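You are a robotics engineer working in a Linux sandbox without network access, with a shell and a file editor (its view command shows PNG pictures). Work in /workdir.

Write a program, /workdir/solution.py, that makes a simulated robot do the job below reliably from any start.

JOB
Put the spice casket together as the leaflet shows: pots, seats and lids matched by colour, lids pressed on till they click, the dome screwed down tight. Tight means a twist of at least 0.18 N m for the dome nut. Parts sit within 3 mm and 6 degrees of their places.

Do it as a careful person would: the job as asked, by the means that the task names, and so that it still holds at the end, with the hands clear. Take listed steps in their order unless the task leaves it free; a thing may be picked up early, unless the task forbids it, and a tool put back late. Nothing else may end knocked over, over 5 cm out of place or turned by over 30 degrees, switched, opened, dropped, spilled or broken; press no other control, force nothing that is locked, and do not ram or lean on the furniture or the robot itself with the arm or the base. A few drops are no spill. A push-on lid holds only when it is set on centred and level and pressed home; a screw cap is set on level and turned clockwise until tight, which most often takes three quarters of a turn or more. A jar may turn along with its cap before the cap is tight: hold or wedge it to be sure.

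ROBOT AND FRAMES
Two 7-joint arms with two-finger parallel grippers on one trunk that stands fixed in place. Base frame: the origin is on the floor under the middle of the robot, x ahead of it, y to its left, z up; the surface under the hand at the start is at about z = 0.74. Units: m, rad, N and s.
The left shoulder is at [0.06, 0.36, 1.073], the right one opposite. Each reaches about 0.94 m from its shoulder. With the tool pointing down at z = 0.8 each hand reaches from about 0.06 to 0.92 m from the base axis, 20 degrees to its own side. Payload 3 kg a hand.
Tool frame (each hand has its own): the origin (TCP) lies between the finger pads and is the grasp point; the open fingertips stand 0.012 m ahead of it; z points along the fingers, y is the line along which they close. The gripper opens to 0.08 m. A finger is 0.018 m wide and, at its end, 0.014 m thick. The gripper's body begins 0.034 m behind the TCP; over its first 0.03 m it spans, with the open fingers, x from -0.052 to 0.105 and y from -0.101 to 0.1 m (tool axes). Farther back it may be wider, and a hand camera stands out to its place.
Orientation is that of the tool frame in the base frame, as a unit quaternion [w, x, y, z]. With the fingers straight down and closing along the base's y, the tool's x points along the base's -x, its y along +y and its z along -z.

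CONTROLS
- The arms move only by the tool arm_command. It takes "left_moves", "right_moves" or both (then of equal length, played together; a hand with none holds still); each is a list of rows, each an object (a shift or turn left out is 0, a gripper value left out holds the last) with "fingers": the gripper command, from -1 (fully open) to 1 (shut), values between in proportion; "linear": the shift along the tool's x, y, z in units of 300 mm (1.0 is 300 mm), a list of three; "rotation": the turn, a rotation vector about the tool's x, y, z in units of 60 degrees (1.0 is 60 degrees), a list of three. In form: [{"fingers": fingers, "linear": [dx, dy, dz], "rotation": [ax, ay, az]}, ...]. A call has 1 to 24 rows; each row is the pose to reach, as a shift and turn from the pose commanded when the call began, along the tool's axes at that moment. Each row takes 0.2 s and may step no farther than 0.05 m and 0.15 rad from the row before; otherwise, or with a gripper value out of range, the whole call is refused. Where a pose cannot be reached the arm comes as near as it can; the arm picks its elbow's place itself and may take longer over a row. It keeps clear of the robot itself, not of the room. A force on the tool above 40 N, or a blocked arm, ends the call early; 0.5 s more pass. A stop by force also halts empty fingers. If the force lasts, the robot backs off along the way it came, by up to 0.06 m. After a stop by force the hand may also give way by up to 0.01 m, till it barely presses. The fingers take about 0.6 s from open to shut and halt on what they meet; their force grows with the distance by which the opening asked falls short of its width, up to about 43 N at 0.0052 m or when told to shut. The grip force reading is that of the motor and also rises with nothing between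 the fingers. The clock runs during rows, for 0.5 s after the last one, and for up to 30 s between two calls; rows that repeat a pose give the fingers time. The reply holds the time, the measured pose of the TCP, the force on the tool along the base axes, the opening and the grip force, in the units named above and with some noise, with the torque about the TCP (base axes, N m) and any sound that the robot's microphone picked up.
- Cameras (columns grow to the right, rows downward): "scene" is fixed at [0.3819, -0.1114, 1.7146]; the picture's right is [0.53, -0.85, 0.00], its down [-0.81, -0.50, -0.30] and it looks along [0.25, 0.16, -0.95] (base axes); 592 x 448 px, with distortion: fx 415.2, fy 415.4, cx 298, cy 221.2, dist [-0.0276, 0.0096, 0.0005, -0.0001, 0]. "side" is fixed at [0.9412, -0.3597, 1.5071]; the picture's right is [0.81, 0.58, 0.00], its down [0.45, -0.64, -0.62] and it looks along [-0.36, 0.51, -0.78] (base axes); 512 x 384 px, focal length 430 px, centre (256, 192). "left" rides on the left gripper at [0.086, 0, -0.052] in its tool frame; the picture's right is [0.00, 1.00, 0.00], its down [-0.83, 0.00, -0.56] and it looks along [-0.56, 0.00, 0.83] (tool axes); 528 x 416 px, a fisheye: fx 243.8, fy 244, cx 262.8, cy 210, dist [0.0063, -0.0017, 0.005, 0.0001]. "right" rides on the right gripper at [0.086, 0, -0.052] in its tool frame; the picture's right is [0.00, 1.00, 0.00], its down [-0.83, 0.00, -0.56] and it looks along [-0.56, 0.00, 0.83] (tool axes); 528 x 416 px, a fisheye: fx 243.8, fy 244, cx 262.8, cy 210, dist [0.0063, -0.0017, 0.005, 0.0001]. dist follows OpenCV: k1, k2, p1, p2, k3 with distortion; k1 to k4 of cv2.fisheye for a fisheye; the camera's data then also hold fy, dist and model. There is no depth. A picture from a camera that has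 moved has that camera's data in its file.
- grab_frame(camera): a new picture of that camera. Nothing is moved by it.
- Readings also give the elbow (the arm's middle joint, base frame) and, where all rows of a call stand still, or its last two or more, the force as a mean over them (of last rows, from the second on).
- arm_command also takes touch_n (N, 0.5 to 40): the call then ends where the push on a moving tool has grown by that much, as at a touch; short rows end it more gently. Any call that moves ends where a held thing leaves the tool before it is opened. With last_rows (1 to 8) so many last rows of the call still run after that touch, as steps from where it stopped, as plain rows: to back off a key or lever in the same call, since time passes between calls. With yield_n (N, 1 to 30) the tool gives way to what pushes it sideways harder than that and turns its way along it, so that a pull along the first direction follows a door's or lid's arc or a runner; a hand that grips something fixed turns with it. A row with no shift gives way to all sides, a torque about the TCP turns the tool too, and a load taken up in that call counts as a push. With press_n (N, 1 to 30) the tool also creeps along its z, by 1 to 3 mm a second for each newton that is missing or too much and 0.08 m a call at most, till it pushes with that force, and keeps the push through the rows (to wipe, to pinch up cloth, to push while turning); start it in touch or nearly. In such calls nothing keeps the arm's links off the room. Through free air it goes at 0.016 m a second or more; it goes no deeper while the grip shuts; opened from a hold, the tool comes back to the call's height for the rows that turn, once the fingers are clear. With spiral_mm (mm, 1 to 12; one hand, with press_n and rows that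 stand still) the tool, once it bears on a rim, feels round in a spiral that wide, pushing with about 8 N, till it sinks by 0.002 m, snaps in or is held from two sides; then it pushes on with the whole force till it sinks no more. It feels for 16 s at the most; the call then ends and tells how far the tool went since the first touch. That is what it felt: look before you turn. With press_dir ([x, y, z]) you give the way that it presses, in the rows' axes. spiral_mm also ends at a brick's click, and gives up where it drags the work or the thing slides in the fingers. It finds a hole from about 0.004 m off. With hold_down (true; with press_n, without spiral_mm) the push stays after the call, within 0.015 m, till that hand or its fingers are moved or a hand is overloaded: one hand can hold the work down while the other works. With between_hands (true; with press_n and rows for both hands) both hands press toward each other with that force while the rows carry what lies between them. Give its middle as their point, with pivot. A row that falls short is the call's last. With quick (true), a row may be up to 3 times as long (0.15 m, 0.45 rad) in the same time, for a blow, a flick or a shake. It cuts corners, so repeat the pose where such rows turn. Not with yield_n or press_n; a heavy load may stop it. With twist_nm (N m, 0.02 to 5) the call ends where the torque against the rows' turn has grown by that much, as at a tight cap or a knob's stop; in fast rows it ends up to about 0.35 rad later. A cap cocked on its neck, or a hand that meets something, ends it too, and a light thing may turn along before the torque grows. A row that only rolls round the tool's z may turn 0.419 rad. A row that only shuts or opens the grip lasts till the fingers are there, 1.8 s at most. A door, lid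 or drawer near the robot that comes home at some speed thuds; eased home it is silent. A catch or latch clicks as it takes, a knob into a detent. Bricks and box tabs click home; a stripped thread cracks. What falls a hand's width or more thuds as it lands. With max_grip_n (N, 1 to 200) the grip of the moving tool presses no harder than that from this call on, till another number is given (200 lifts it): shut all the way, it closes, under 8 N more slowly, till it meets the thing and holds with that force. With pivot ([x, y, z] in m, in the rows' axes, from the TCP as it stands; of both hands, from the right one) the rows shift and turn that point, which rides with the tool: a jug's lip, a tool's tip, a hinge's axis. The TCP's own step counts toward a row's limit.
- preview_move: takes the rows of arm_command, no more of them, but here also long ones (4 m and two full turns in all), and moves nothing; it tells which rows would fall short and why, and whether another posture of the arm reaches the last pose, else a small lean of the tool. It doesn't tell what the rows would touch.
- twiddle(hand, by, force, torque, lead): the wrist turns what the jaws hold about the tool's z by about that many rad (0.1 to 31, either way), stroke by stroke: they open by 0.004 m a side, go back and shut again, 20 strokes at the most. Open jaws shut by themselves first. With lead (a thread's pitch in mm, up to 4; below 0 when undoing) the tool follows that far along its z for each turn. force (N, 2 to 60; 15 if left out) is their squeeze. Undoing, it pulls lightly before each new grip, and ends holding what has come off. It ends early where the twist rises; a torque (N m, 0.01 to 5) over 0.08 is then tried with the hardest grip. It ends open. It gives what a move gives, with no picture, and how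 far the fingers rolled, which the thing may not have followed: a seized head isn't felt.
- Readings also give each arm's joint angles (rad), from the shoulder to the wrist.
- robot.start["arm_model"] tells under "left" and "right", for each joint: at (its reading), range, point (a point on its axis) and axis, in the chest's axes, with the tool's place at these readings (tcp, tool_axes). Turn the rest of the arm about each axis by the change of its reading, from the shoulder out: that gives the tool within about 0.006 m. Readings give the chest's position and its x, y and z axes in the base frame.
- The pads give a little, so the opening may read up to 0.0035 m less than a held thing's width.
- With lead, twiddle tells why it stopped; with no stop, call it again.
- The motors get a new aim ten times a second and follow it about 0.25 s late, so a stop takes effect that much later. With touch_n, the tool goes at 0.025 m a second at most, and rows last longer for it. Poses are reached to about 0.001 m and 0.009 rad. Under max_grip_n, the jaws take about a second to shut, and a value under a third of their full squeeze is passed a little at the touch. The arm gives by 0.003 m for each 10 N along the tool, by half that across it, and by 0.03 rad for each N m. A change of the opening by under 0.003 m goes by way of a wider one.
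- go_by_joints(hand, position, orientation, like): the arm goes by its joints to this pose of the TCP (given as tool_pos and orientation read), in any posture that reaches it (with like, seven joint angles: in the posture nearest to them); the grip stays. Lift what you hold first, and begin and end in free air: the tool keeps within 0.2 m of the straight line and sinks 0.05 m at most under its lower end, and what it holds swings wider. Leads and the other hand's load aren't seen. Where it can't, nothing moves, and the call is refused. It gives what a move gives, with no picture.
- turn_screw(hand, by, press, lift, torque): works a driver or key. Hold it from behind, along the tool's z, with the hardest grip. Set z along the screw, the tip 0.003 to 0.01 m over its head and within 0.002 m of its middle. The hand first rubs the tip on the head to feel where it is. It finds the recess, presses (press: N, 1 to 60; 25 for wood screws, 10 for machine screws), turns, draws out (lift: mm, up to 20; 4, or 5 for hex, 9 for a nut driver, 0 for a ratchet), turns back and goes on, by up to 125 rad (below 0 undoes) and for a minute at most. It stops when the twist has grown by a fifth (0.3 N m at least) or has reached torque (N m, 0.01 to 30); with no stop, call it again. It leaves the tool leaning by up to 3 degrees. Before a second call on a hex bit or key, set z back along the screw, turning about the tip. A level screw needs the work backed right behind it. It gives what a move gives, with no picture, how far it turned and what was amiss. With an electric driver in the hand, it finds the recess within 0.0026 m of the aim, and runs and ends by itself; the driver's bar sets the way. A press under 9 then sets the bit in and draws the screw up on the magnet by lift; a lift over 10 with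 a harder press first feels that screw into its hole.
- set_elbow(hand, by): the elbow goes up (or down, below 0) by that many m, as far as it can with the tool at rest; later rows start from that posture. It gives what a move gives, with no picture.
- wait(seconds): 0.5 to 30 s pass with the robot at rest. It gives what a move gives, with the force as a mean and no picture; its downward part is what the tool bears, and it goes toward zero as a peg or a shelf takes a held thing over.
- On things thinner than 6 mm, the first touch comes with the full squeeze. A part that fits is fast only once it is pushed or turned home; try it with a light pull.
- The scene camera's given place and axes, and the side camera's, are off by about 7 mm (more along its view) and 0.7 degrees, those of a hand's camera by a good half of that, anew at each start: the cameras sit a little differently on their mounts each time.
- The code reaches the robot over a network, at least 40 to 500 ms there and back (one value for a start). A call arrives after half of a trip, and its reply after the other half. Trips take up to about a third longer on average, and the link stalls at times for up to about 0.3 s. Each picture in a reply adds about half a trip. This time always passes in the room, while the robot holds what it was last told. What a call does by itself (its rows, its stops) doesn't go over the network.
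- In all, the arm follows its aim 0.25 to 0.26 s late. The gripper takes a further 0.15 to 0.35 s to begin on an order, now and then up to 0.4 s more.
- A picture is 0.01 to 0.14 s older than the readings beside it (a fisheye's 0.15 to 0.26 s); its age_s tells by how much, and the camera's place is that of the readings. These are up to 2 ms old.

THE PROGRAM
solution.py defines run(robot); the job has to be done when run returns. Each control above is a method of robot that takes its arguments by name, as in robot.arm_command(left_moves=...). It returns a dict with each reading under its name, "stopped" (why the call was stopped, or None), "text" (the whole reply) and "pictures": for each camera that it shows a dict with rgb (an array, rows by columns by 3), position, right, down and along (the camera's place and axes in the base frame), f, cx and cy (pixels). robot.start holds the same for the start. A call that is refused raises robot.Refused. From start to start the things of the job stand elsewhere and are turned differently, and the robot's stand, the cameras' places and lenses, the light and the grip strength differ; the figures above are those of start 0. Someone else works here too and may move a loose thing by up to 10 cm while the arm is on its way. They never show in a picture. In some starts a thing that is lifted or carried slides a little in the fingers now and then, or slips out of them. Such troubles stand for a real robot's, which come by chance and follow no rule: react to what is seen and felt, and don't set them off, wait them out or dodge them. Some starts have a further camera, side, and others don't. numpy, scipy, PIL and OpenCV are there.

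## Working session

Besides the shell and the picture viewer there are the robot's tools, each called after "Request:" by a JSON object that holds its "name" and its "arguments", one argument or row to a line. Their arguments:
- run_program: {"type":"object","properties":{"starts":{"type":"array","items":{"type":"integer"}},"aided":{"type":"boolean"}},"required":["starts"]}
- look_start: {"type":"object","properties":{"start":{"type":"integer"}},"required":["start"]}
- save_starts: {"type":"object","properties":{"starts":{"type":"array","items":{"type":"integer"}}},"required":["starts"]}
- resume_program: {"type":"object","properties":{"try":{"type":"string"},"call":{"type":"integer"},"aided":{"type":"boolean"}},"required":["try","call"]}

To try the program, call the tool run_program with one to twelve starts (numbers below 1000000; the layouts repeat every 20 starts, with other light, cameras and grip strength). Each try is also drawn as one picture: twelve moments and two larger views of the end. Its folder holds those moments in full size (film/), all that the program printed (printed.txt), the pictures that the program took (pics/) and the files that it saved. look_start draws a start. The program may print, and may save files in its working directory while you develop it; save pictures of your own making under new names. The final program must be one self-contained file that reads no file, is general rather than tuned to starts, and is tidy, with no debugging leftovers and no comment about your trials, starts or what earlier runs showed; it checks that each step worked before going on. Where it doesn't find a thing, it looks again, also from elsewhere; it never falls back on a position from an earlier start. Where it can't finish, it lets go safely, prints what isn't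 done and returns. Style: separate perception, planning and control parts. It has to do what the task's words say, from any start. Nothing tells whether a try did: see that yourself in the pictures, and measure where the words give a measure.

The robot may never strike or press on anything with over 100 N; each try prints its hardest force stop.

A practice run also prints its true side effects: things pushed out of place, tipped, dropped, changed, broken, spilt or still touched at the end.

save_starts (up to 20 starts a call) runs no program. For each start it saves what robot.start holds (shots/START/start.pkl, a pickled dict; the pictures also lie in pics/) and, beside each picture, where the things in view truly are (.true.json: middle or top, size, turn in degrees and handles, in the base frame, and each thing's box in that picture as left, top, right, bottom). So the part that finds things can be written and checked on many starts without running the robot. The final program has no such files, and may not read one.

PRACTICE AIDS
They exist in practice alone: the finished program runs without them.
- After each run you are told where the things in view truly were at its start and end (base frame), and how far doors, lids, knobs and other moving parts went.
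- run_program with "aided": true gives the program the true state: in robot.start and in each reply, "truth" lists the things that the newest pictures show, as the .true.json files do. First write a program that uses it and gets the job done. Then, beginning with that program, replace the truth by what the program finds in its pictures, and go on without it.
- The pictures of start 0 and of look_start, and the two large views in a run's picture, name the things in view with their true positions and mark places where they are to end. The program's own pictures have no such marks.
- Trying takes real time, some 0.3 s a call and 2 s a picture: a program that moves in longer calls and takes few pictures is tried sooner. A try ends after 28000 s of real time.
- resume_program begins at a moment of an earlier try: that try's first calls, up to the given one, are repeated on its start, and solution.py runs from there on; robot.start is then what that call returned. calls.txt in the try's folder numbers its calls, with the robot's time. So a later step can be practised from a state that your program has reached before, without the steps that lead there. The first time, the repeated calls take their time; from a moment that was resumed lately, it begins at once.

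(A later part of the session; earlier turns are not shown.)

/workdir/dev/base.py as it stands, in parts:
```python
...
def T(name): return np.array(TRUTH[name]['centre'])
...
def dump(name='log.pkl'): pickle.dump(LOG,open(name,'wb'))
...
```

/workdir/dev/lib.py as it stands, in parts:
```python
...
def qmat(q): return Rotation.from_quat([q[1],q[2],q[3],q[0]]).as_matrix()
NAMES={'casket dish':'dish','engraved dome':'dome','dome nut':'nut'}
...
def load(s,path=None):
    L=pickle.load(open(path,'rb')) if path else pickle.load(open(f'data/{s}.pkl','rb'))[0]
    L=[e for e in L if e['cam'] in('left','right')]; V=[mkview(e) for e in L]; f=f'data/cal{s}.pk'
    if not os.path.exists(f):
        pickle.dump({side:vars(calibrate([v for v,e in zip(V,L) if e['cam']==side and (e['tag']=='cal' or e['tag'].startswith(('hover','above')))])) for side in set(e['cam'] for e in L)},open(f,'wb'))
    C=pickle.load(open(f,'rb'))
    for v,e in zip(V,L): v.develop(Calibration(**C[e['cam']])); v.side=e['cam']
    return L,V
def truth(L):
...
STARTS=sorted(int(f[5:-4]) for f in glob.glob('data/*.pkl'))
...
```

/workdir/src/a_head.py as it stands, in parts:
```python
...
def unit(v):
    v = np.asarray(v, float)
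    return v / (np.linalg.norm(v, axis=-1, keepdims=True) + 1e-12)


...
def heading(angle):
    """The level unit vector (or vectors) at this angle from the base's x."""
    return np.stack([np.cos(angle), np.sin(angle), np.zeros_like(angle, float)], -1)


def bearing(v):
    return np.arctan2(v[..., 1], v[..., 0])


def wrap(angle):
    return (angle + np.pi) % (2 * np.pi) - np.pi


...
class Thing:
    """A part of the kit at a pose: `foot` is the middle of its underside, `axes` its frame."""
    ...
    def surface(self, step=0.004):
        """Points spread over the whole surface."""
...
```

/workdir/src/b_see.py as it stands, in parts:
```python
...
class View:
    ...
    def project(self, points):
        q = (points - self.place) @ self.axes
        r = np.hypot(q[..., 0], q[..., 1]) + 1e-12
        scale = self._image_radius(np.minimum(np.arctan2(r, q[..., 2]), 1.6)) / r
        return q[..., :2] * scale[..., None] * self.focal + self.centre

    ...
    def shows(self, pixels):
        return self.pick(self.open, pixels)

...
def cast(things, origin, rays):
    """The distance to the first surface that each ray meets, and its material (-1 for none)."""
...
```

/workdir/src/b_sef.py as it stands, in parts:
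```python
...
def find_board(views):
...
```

```bash
cd /workdir && cat > dev/s2.py <<'E'
from lib import *
rng=np.random.default_rng(0); R=[]
for s in map(int,sys.argv[1:]):
    L,V=load(s); T=truth(L); F={n:Thing(n,*p) for n,p in pickle.load(open(f'data/fit{s}.pk','rb')).items()}
    for n in F:
        if T[n].true_tilt<2: F[n]=T[n]
    C=[v for v,e in zip(V,L) if e['tag']=='cal']; b=find_board(C)
    for v,e in zip(V,L):
        if not e['tag'].startswith('hover'): continue
        tgt=NAMES[e['tag'][6:]]
        for n,t in F.items():
            pts=t.surface(t.radius/2); sh=v.shows(v.project(pts)).mean(); d=np.linalg.norm(t.middle-v.place)
            if sh<0.5 or d>0.4: continue
            others=[o for o in F.values() if o.name!=n]
            rays=unit(pts-v.place); vis=(v.shows(v.project(pts))&(cast(others,v.place,rays)[0]>np.linalg.norm(pts-v.place,axis=1))).mean()
            fr=STANDING if t.tilt<0.02 else FREE
            f=fit(t.at(t.foot+rng.normal(0,0.001,3)*[1,1,0]),[v],others,fr)
            w=heading(rng.uniform(0,7))*rng.uniform(0.015,0.08); g=fit(t.at(t.foot+w),[v],others,fr)
            R.append((s,n,n==tgt,vis,d,f.support,np.linalg.norm(f.middle-t.middle)*1000,g.support,np.linalg.norm(g.middle-t.middle)*1000))
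pickle.dump(R,open(f'v/s2_{sys.argv[1]}.pk','wb'))
E
(python dev/s2.py 21 22 24 25 26 27 28 > v/o1.txt 2>&1 & python dev/s2.py 30 31 32 36 37 38 39 > v/o2.txt 2>&1; wait); cat v/o1.txt v/o2.txt; python - <<'E'
import pickle,numpy as np
np.set_printoptions(precision=2,suppress=True,linewidth=200)
R=pickle.load(open('v/s2_21.pk','rb'))+pickle.load(open('v/s2_30.pk','rb'))
for n in sorted({r[1] for r in R}):
    a=np.array([r[2:] for r in R if r[1]==n],float); t=a[a[:,0]>0]; o=a[(a[:,0]==0)&(a[:,1]>0.7)&(a[:,2]<0.3)]; w=a[a[:,6]>5]
    print(f'{n:10s} target sup',np.percentile(t[:,3],[0,50]),'err',np.percentile(t[:,4],[50,100]),'| other',len(o),np.percentile(o[:,3],[0,5,50]),'err',np.percentile(o[:,4],[50,100]),'| false',len(w),np.percentile(w[:,5],[50,95,100]))
print([r for r in R if r[2] and r[5]<0.5])
E
```

```text
blue lid   target sup [0.68 0.78] err [0.76 1.33] | other 42 [0.49 0.64 0.73] err [ 0.93 10.08] | false 82 [0.04 0.26 0.49]
blue pot   target sup [0.   0.83] err [0.79 3.64] | other 50 [0.42 0.65 0.78] err [0.98 8.2 ] | false 68 [0.07 0.28 0.42]
dish       target sup [0.88 0.93] err [0.55 1.12] | other 47 [0.79 0.82 0.87] err [1.09 4.02] | false 81 [0.09 0.26 0.34]
dome       target sup [0.78 0.81] err [0.77 1.28] | other 10 [0.6  0.6  0.75] err [1.1  3.68] | false 29 [0.09 0.14 0.2 ]
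green lid  target sup [0.75 0.8 ] err [0.69 1.02] | other 85 [0.73 0.76 0.82] err [1.34 3.04] | false 117 [0.05 0.19 0.69]
green pot  target sup [0.8  0.87] err [0.85 2.75] | other 35 [0.7  0.75 0.86] err [0.69 6.1 ] | false 59 [0.05 0.31 0.84]
nut        target sup [0.75 0.79] err [0.53 0.98] | other 55 [0.54 0.65 0.76] err [0.7  2.33] | false 77 [0.02 0.22 0.41]
red lid    target sup [0.77 0.8 ] err [0.9 1.4] | other 53 [0.67 0.77 0.82] err [0.92 1.97] | false 82 [0.05 0.17 0.55]
red pot    target sup [0.66 0.73] err [0.57 1.07] | other 57 [0.72 0.76 0.83] err [1.05 2.8 ] | false 82 [0.06 0.23 0.38]
white lid  target sup [0.65 0.73] err [0.88 1.4 ] | other 90 [0.64 0.68 0.76] err [0.73 1.79] | false 120 [0.07 0.21 0.81]
white pot  target sup [0.68 0.75] err [0.8  1.39] | other 61 [0.64 0.72 0.81] err [0.91 3.43] | false 106 [0.07 0.23 0.38]
[(27, 'blue pot', True, np.float64(1.0), np.float64(0.1575106756518776), np.float64(0.0), np.float64(1.8120789367673609), np.float64(0.08571428571428572), np.float64(25.04369969123103))]
```

```bash
cd /workdir && python - <<'E'
import pickle,numpy as np
for s in (0,7):
    st=pickle.load(open(f'shots/{s}/start.pkl','rb')); print([k for k in st]); print(st['chest position'],st['chest axes'])
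    m=st['arm_model']; print(m.keys() if s==0 else ''); print(m['left'] if s==0 else m['right']['joints'][1])
print([pickle.load(open(f'shots/{s}/start.pkl','rb'))['chest position'] for s in range(20)])
E
grep -h -i "preview\|fall short" -r runs/*/printed.txt | cut -c1-400 | head -8; grep -h -i "heard" -r runs/*/printed.txt | cut -c1-330 | head -4;  grep -h -i "twist\|reach" -r runs/*/printed.txt | cut -c1-420 | awk 'NR%7==1' | head -8
```

```text
['stopped', 'text', 'clock', 'left_tool_pos', 'left_orientation', 'left_force', 'left_ft_torque', 'left_width', 'left_grasp_force', 'left_joint angles', 'left_elbow', 'right_tool_pos', 'right_orientation', 'right_force', 'right_ft_torque', 'right_width', 'right_grasp_force', 'right_joint angles', 'right_elbow', 'chest position', 'chest axes', 'pictures', 'arm_model']
[-0.0, 0.0, 1.0731] [[1.0, 0.0004, 0.0], [-0.0004, 1.0, 0.0], [0.0, 0.0, 1.0]]
dict_keys(['left', 'right'])
{'at': [0.06807, 0.14329, 0.09425, 1.98723, -0.01588, 1.01159, 0.17017], 'range': [[-2.86234, 2.86234], [-1.72788, 1.72788], [-2.86234, 2.86234], [0.10472, 3.03687], [-2.86234, 2.86234], [-0.57596, 3.12414], [-3.64774, 2.07694]], 'point': [[0.06, 0.36, 0.0], [0.06, 0.36, 0.0], [0.105, 0.3569, 0.3128], [0.1856, 0.3437, 0.301], [0.5498, 0.2825, 0.1673], [0.5498, 0.2825, 0.1673], [0.6366, 0.2677, 0.0603]], 'axis': [[0.0, 0.0, -1.0], [0.0681, 0.9977, 0.0], [-0.1425, 0.0097, -0.9898], [0.1606, 0.9869, -0.0134], [-0.8356, 0.1432, 0.5304], [0.1689, 0.9856, 0.0], [-0.0001, 0.0, 1.0]], 'slides': [False, False, False, False, False, False, False], 'tcp': [0.6366, 0.2677, -0.0397], 'tool_axes': [[-1.0, -0.0004, -0.0001], [-0.0004, 1.0, 0.0], [0.0001, 0.0, -1.0]]}
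['stopped', 'text', 'clock', 'left_tool_pos', 'left_orientation', 'left_force', 'left_ft_torque', 'left_width', 'left_grasp_force', 'left_joint angles', 'left_elbow', 'right_tool_pos', 'right_orientation', 'right_force', 'right_ft_torque', 'right_width', 'right_grasp_force', 'right_joint angles', 'right_elbow', 'chest position', 'chest axes', 'pictures', 'arm_model']
[-0.0001, -0.0001, 1.073] [[1.0, 0.0004, 0.0], [-0.0004, 1.0, 0.0], [0.0, 0.0, 1.0]]

{'stopped': None, 'text': 'left hand would fall short: row 1 (row 1: joint 6 at its end (1 is at the shoulder); short by 0.171 m and 0.0 rad; another posture of the arm reaches the last pose)', 'left hand would fall short': 'row 1 (row 1: joint 6 at its end (1 is at the shoulder); short by 0.171 m and 0.0 rad; another posture of the arm reaches the last pose)', 'truth': [{'name': 'casket dish', 'c
push l t 191.8 p [0.5917 0.1827 0.8128] err [0.7 0.1 4.3] rot [-0.001 -0.004  0.002] F [-0.5, 1.1, 9.0] T [0.0, -0.04, 0.02] w 0.0132 18.9 | None | heard: snap
push l t 247.1 p [0.6492 0.183  0.8124] err [0.5 0.1 5.2] rot [ 0.002 -0.004  0.   ] F [-1.4, 1.4, 11.1] T [-0.02, 0.0, -0.02] w 0.013 17.5 | None | heard: snap
push l t 293.3 p [0.65   0.1257 0.8123] err [ 0.4 -0.3  4.5] rot [ 0.004  0.009 -0.003] F [-4.2, 1.7, 9.8] T [0.0, 0.02, -0.01] w 0.0127 17.5 | None | heard: snap
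push l t 343.4 p [0.5931 0.1258 0.8121] err [ 0.1 -0.7  5.4] rot [-0.    -0.004  0.   ] F [-1.2, 2.0, 11.1] T [0.01, 0.02, -0.01] w 0.0129 17.9 | None | heard: snap
{'stopped': None, 'text': 'left hand would fall short: row 1 (row 1: joint 6 at its end (1 is at the shoulder); short by 0.171 m and 0.0 rad; another posture of the arm reaches the last pose)', 'left hand would fall short': 'row 1 (row 1: joint 6 at its end (1 is at the shoulder); short by 0.171 m and 0.0 rad; another posture of the arm reaches the last pose)', 'truth': [{'name': 'casket dish', 'centre': [0.682, 0.19
! l t 7.6 p [0.7143 0.1761 1.0031] err [-15.6  16.1   2.8] rot [-0.004 -0.024  0.001] F [0.5, 0.2, -0.2] T [0.01, 0.03, 0.01] w 0.0801 0.0 | None | left hand out of reach, approached as far as the arm can: row 11 (row 11: the arm is stretched; short by 0.023 m and 0.017 rad)
! l t 9.5 p [0.7191 0.2117 1.002 ] err [-9.8  6.7  1.7] rot [-0.001 -0.012 -0.002] F [0.1, -0.6, -0.4] T [-0.05, -0.01, -0.02] w 0.0802 0.0 | None | left hand out of reach, approached as far as the arm can: row 10 (row 10: the arm is stretched; short by 0.013 m and 0.017 rad)Traceback (most recent call last):
  File "<stdin>", line 4, in <module>
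KeyError: 'joints'
```

```bash
cd /workdir && cat dev/e8.py; cut -c1-330 runs/009_start13/printed.txt | head -40
```

```text
def run(robot):
    note(robot.start); LAST['r']=robot.wait(seconds=0.5)
    R=Arm(robot,'right',1.)
    total=0
    def rep(r):
        LAST['r']=r; note(r); print('t',r['clock'],'turn %.2f'%total,'p',r['right_tool_pos'],'F',r['right_force'],'T',r['right_ft_torque'],'w',r['right_width'],r['right_grasp_force'],'q7',r['right_joint angles'][6],TRUTH['dome nut']['yaw'],TRUTH['dome nut']['centre'],TRUTH['casket dish']['yaw'],TRUTH['engraved dome']['yaw'],r['stopped'] and r['stopped'][:120],extra(r))
    r=R.send([(R.p,R.R@Rz(0.3*k)) for k in range(1,9)],press_n=5,twist_nm=0.15,max_grip_n=200); rep(r)
    for k in range(3):
        r=robot.twiddle(hand='right',by=25,force=20,torque=0.22,lead=1.25); rep(r); print({k:v for k,v in r.items() if not k.startswith(('left_','right_','truth','text','chest'))})
        if k>=1 and 'twist' in r['text']: break
    R.p,R.R=R.meas()
    R.f=1-2*0.04/0.08; R.move()
    q7=LAST['r']['right_joint angles'][6]; n=int((q7+2)/0.4)
    if n>0: R.send([(R.p,R.R@Rz(-0.4*k)) for k in range(1,n+1)])
    R.fine(np.r_[T('dome nut')[:2],R.meas()[0][2]]); r=R.move(f=1,hold=1,max_grip_n=200); rep(r)
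    for k in range(36):
        R0=R.meas()[1]
        r=R.send([(R.p,R.R@Rz(0.02 if k<16 else 0.05))]*4,show=None)
        M=R0.T@R.meas()[1]; total+=np.arctan2(M[1,0],M[0,0]); rep(r)
        if 'heard' in r['text']: break
    R.grip(0.05); R.move(R.p+Z*0.05); shot(R)
    dump()
t 484.2 turn 0.00 p [0.6213, 0.1546, 0.875] F [0.0, -1.4, 4.6] T [-0.04, 0.01, -0.04] w 0.0273 35.9 q7 0.738 -110.0 [0.622, 0.154, 0.874] -90.0 -90.0 None 
t 546.8 turn 0.00 p [0.6217, 0.1546, 0.8713] F [-0.3, -0.5, 0.6] T [0.03, -0.02, 0.01] w 0.0424 0.1 q7 1.892 9.0 [0.622, 0.154, 0.871] -90.0 -90.0 None fingers rolled: 16.755 / strokes: 6
{'stopped': None, 'clock': 546.8, 'fingers rolled': 16.755, 'strokes': 6, 'pictures': {}}
t 609.3 turn 0.00 p [0.6219, 0.1542, 0.8677] F [0.0, -0.4, -0.1] T [-0.03, 0.03, 0.01] w 0.0421 0.1 q7 1.77 -164.0 [0.622, 0.154, 0.868] -90.0 -90.0 None fingers rolled: 15.533 / strokes: 6
{'stopped': None, 'clock': 609.3, 'fingers rolled': 15.533, 'strokes': 6, 'pictures': {}}
t 643.9 turn 0.00 p [0.6217, 0.1542, 0.8674] F [0.0, -0.8, 0.2] T [-0.02, -0.03, -0.01] w 0.0421 0.0 q7 -0.812 -4.0 [0.622, 0.154, 0.867] -91.0 -90.0 the twist at the wrist rose to the torque asked for fingers rolled: 3.211 / strokes: 4 / stopped: the twist at the wrist rose to the torque asked for
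{'stopped': 'the twist at the wrist rose to the torque asked for', 'clock': 643.9, 'fingers rolled': 3.211, 'strokes': 4, 'pictures': {}}
t 648.7 turn 0.00 p [0.6221, 0.1537, 0.8679] F [1.9, 1.0, 0.4] T [0.01, 0.03, 0.0] w 0.0273 36.5 q7 -1.562 -4.0 [0.622, 0.154, 0.867] -91.0 -90.0 None 
t 650.1 turn 0.01 p [0.6221, 0.1537, 0.8679] F [-0.5, 0.5, 0.2] T [0.03, 0.02, 0.26] w 0.0273 36.8 q7 -1.548 -5.0 [0.622, 0.154, 0.867] -91.0 -90.0 None 
t 651.4 turn 0.04 p [0.622, 0.1537, 0.8679] F [-0.6, -0.4, -0.1] T [0.01, 0.01, 0.22] w 0.0273 36.8 q7 -1.529 -6.0 [0.622, 0.154, 0.867] -91.0 -91.0 None 
t 652.8 turn 0.06 p [0.622, 0.1537, 0.8679] F [-0.2, -0.9, 0.3] T [-0.04, -0.02, 0.23] w 0.0273 37.0 q7 -1.51 -6.0 [0.622, 0.154, 0.867] -91.0 -91.0 None 
t 654.1 turn 0.08 p [0.622, 0.1537, 0.8679] F [1.0, 1.3, -0.5] T [0.04, -0.03, 0.21] w 0.0273 37.4 q7 -1.492 -7.0 [0.622, 0.154, 0.867] -91.0 -91.0 None 
t 655.5 turn 0.10 p [0.622, 0.1537, 0.8679] F [0.2, 0.0, -0.5] T [0.01, 0.01, 0.25] w 0.0273 36.4 q7 -1.473 -8.0 [0.622, 0.154, 0.867] -91.0 -91.0 None 
t 656.9 turn 0.12 p [0.622, 0.1537, 0.8679] F [0.0, -0.8, -0.3] T [0.03, 0.03, 0.25] w 0.0273 37.2 q7 -1.456 -9.0 [0.622, 0.154, 0.867] -91.0 -91.0 None 
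t 658.2 turn 0.13 p [0.6219, 0.1537, 0.8679] F [0.3, -0.2, 0.5] T [0.01, 0.01, 0.28] w 0.0273 37.2 q7 -1.438 -10.0 [0.622, 0.154, 0.867] -91.0 -91.0 None 
t 659.6 turn 0.15 p [0.6219, 0.1537, 0.8679] F [0.3, -0.3, 0.5] T [0.02, 0.04, 0.3] w 0.0274 37.3 q7 -1.422 -10.0 [0.622, 0.154, 0.867] -91.0 -91.0 None 
t 661.0 turn 0.17 p [0.6219, 0.1537, 0.8679] F [-0.3, 0.2, 0.2] T [-0.02, 0.0, 0.38] w 0.0274 37.0 q7 -1.403 -11.0 [0.622, 0.154, 0.867] -91.0 -91.0 None 
t 662.3 turn 0.19 p [0.6218, 0.1537, 0.8679] F [-1.7, -0.2, -0.3] T [-0.02, -0.09, 0.41] w 0.0274 36.8 q7 -1.384 -12.0 [0.622, 0.154, 0.867] -91.0 -91.0 None 
t 663.8 turn 0.21 p [0.6217, 0.1538, 0.8679] F [0.8, -0.1, -0.2] T [0.0, 0.0, 0.36] w 0.0274 36.9 q7 -1.365 -12.0 [0.622, 0.154, 0.867] -91.0 -91.0 None 
t 665.2 turn 0.23 p [0.6216, 0.1539, 0.8679] F [0.2, 0.9, -0.5] T [0.09, -0.05, 0.34] w 0.0274 37.1 q7 -1.346 -13.0 [0.622, 0.154, 0.867] -91.0 -91.0 None 
t 666.6 turn 0.25 p [0.6217, 0.1542, 0.8679] F [-2.9, 0.8, 0.7] T [-0.03, -0.07, 0.34] w 0.0271 37.3 q7 -1.328 -13.0 [0.622, 0.154, 0.867] -91.0 -91.0 None 
t 667.9 turn 0.28 p [0.622, 0.1539, 0.8679] F [-0.2, 0.3, 0.6] T [-0.01, 0.01, 0.34] w 0.0273 36.7 q7 -1.306 -14.0 [0.622, 0.154, 0.867] -92.0 -92.0 None 
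t 669.3 turn 0.29 p [0.6221, 0.1537, 0.8679] F [-0.6, -1.1, -0.2] T [-0.04, 0.01, 0.27] w 0.0273 36.7 q7 -1.286 -14.0 [0.622, 0.154, 0.867] -92.0 -92.0 None 
t 670.7 turn 0.31 p [0.622, 0.1538, 0.8679] F [-0.4, 0.6, 0.2] T [-0.03, 0.01, 0.27] w 0.0273 36.8 q7 -1.271 -14.0 [0.622, 0.154, 0.867] -92.0 -92.0 None 
t 672.0 turn 0.36 p [0.622, 0.1537, 0.8679] F [-0.6, -0.7, 0.4] T [0.04, -0.04, 0.19] w 0.0274 37.1 q7 -1.222 -15.0 [0.622, 0.154, 0.867] -92.0 -92.0 None 
t 673.4 turn 0.41 p [0.6219, 0.1541, 0.8679] F [-0.2, 0.7, 0.7] T [0.02, 0.05, 0.22] w 0.0274 37.0 q7 -1.176 -15.0 [0.622, 0.154, 0.867] -92.0 -92.0 None 
t 674.8 turn 0.47 p [0.6219, 0.1539, 0.8679] F [0.4, -0.5, 0.9] T [0.02, -0.01, 0.14] w 0.0273 36.9 q7 -1.126 -15.0 [0.622, 0.154, 0.867] -92.0 -92.0 None 
t 676.1 turn 0.52 p [0.622, 0.1537, 0.8678] F [0.3, -0.9, 1.5] T [-0.08, 0.05, 0.07] w 0.0273 37.2 q7 -1.079 -15.0 [0.622, 0.154, 0.867] -92.0 -92.0 None 
t 677.5 turn 0.57 p [0.6219, 0.1538, 0.8678] F [-0.9, -0.1, 0.0] T [-0.01, 0.03, 0.16] w 0.0272 36.8 q7 -1.031 -15.0 [0.622, 0.154, 0.867] -92.0 -92.0 None 
t 678.9 turn 0.62 p [0.622, 0.1538, 0.8678] F [-0.2, 0.4, 0.0] T [-0.02, -0.05, 0.26] w 0.0272 37.3 q7 -0.986 -15.0 [0.622, 0.154, 0.867] -92.0 -92.0 None 
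t 680.2 turn 0.66 p [0.622, 0.1537, 0.8678] F [-0.9, -1.6, 1.3] T [-0.02, -0.05, 0.42] w 0.0272 36.6 q7 -0.946 -16.0 [0.622, 0.154, 0.867] -92.0 -92.0 None 
t 681.6 turn 0.71 p [0.6219, 0.1537, 0.8678] F [1.8, 0.0, 0.3] T [0.04, 0.01, 0.26] w 0.0272 36.9 q7 -0.897 -16.0 [0.622, 0.154, 0.867] -92.0 -92.0 None 
t 683.0 turn 0.77 p [0.6219, 0.1539, 0.8678] F [0.0, 0.0, 0.3] T [-0.05, -0.01, 0.3] w 0.0273 36.9 q7 -0.848 -16.0 [0.622, 0.154, 0.867] -92.0 -92.0 None 
t 684.4 turn 0.81 p [0.6219, 0.1541, 0.8678] F [0.1, 0.3, -0.4] T [0.0, -0.04, 0.22] w 0.0273 36.7 q7 -0.803 -16.0 [0.622, 0.154, 0.867] -92.0 -92.0 None 
t 685.7 turn 0.87 p [0.6219, 0.1538, 0.8678] F [0.7, -0.9, -0.3] T [-0.01, 0.06, 0.14] w 0.0273 36.5 q7 -0.754 -16.0 [0.622, 0.154, 0.867] -92.0 -92.0 None 
t 687.1 turn 0.92 p [0.6219, 0.1537, 0.8678] F [-0.8, -0.7, 0.4] T [-0.01, -0.01, 0.1] w 0.0272 36.8 q7 -0.702 -17.0 [0.622, 0.154, 0.867] -92.0 -92.0 None 
t 688.4 turn 0.97 p [0.6218, 0.1538, 0.8678] F [-0.3, 0.6, 1.0] T [0.04, 0.0, 0.12] w 0.0272 37.2 q7 -0.661 -17.0 [0.622, 0.154, 0.867] -92.0 -92.0 None 
t 689.8 turn 1.01 p [0.6218, 0.1539, 0.8678] F [-0.4, 0.5, -1.0] T [-0.01, 0.05, 0.24] w 0.0272 37.0 q7 -0.62 -17.0 [0.622, 0.154, 0.867] -92.0 -92.0 None 
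t 691.2 turn 1.06 p [0.6218, 0.1539, 0.8678] F [0.5, -0.5, 0.5] T [-0.1, -0.07, 0.38] w 0.0272 37.0 q7 -0.578 -17.0 [0.622, 0.154, 0.867] -92.0 -92.0 None 
t 692.5 turn 1.11 p [0.6218, 0.1538, 0.8677] F [-0.1, 0.2, 0.4] T [-0.1, -0.08, 0.32] w 0.0273 37.1 q7 -0.525 -17.0 [0.622, 0.154, 0.867] -92.0 -92.0 None 
```

```bash
cd /workdir && cat > dev/k1.py <<'E'
from lib import *
R=[]
for s in STARTS:
    for e in pickle.load(open(f'data/{s}.pkl','rb'))[0]:
        sd=e['cam']
        if sd not in('left','right'): continue
        r=e['read']; p=np.array(r[sd+'_tool_pos']); A=qmat(r[sd+'_orientation']); q=r[sd+'_joint angles']
        S=np.array([0.06,0.36 if sd=='left' else -0.36,1.073]); sg=-1 if sd=='left' else 1
        z=A[:,2]; out=p-0.207*z-S; u=unit(out-(out@z)*z); w=out-0.088*u; D=np.linalg.norm(w)
        el=np.arcsin(w[2]/D)-np.arccos(np.clip((D*D+0.393**2-0.327**2)/(2*D*0.393),-1,1))-0.211
        h=heading(bearing(w)); f=h*np.cos(el)+UP*np.sin(el)
        bend=el-np.arctan2(z[2],z@h); lat=z@np.cross(UP,h)
        uf=unit(f-(f@z)*z); uf*=np.sign(uf@u)
        ro=lambda u:wrap(sg*np.arctan2(u@A[:,1],-u@A[:,0])+0.785)-0.785
        R.append((D,bend,lat,q[5],q[4],ro(u)-q[6],ro(uf)-q[6],q[6],q[3]))
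R=np.array(R); print(len(R)); print('bend err',np.percentile(R[:,1]-R[:,3],[0,5,50,95,100])); print('roll naive',np.percentile(R[:,5],[0,5,50,95,100])); print('roll fore',np.percentile(R[:,6],[0,5,50,95,100]))
print(R[np.argsort(-abs(R[:,6]))[:10]]); print(R[np.argsort(-R[:,0])[:5]])
E
python dev/k1.py
```

```text
378
bend err [-0.22 -0.08 -0.01  0.    0.05]
roll naive [-0.33 -0.26  0.02  0.4   0.6 ]
roll fore [-0.38 -0.15  0.01  0.3   0.6 ]
[[ 0.38  0.37 -0.    0.56  0.86  0.6   0.6  -0.35  2.44]
 [ 0.43  0.5   0.    0.69  0.8   0.55  0.56 -0.36  2.29]
 [ 0.52  0.62 -0.    0.84  0.86  0.53  0.53 -0.37  1.93]
 [ 0.48  0.68  0.    0.89  0.79  0.52  0.52 -0.58  2.1 ]
 [ 0.49  0.98  0.49  0.94 -0.02 -0.01  0.49 -1.35  2.13]
 [ 0.49  0.73  0.    0.9   0.72  0.48  0.49 -0.39  2.09]
 [ 0.6   0.79 -0.    0.99  0.83  0.45  0.45 -0.3   1.61]
 [ 0.45  0.78  0.04  0.88  0.54  0.38  0.43 -0.8   2.26]
 [ 0.57  0.69  0.    0.83  0.7   0.41  0.41 -0.18  1.76]
 [ 0.44  0.53 -0.    0.63  0.6   0.41  0.41 -0.15  2.27]]
[[ 0.72  2.07 -0.09  2.1   0.06  0.02 -0.02  0.22  0.46]
 [ 0.72  2.02  0.15  2.05  0.07  0.02 -0.03  0.39  0.45]
 [ 0.72  2.04  0.13  2.06  0.08  0.02 -0.03  0.33  0.48]
 [ 0.72  1.98  0.18  2.01  0.04  0.01 -0.05  0.49  0.45]
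 [ 0.72  2.02  0.15  2.04  0.06  0.02 -0.03  0.38  0.49]]
```

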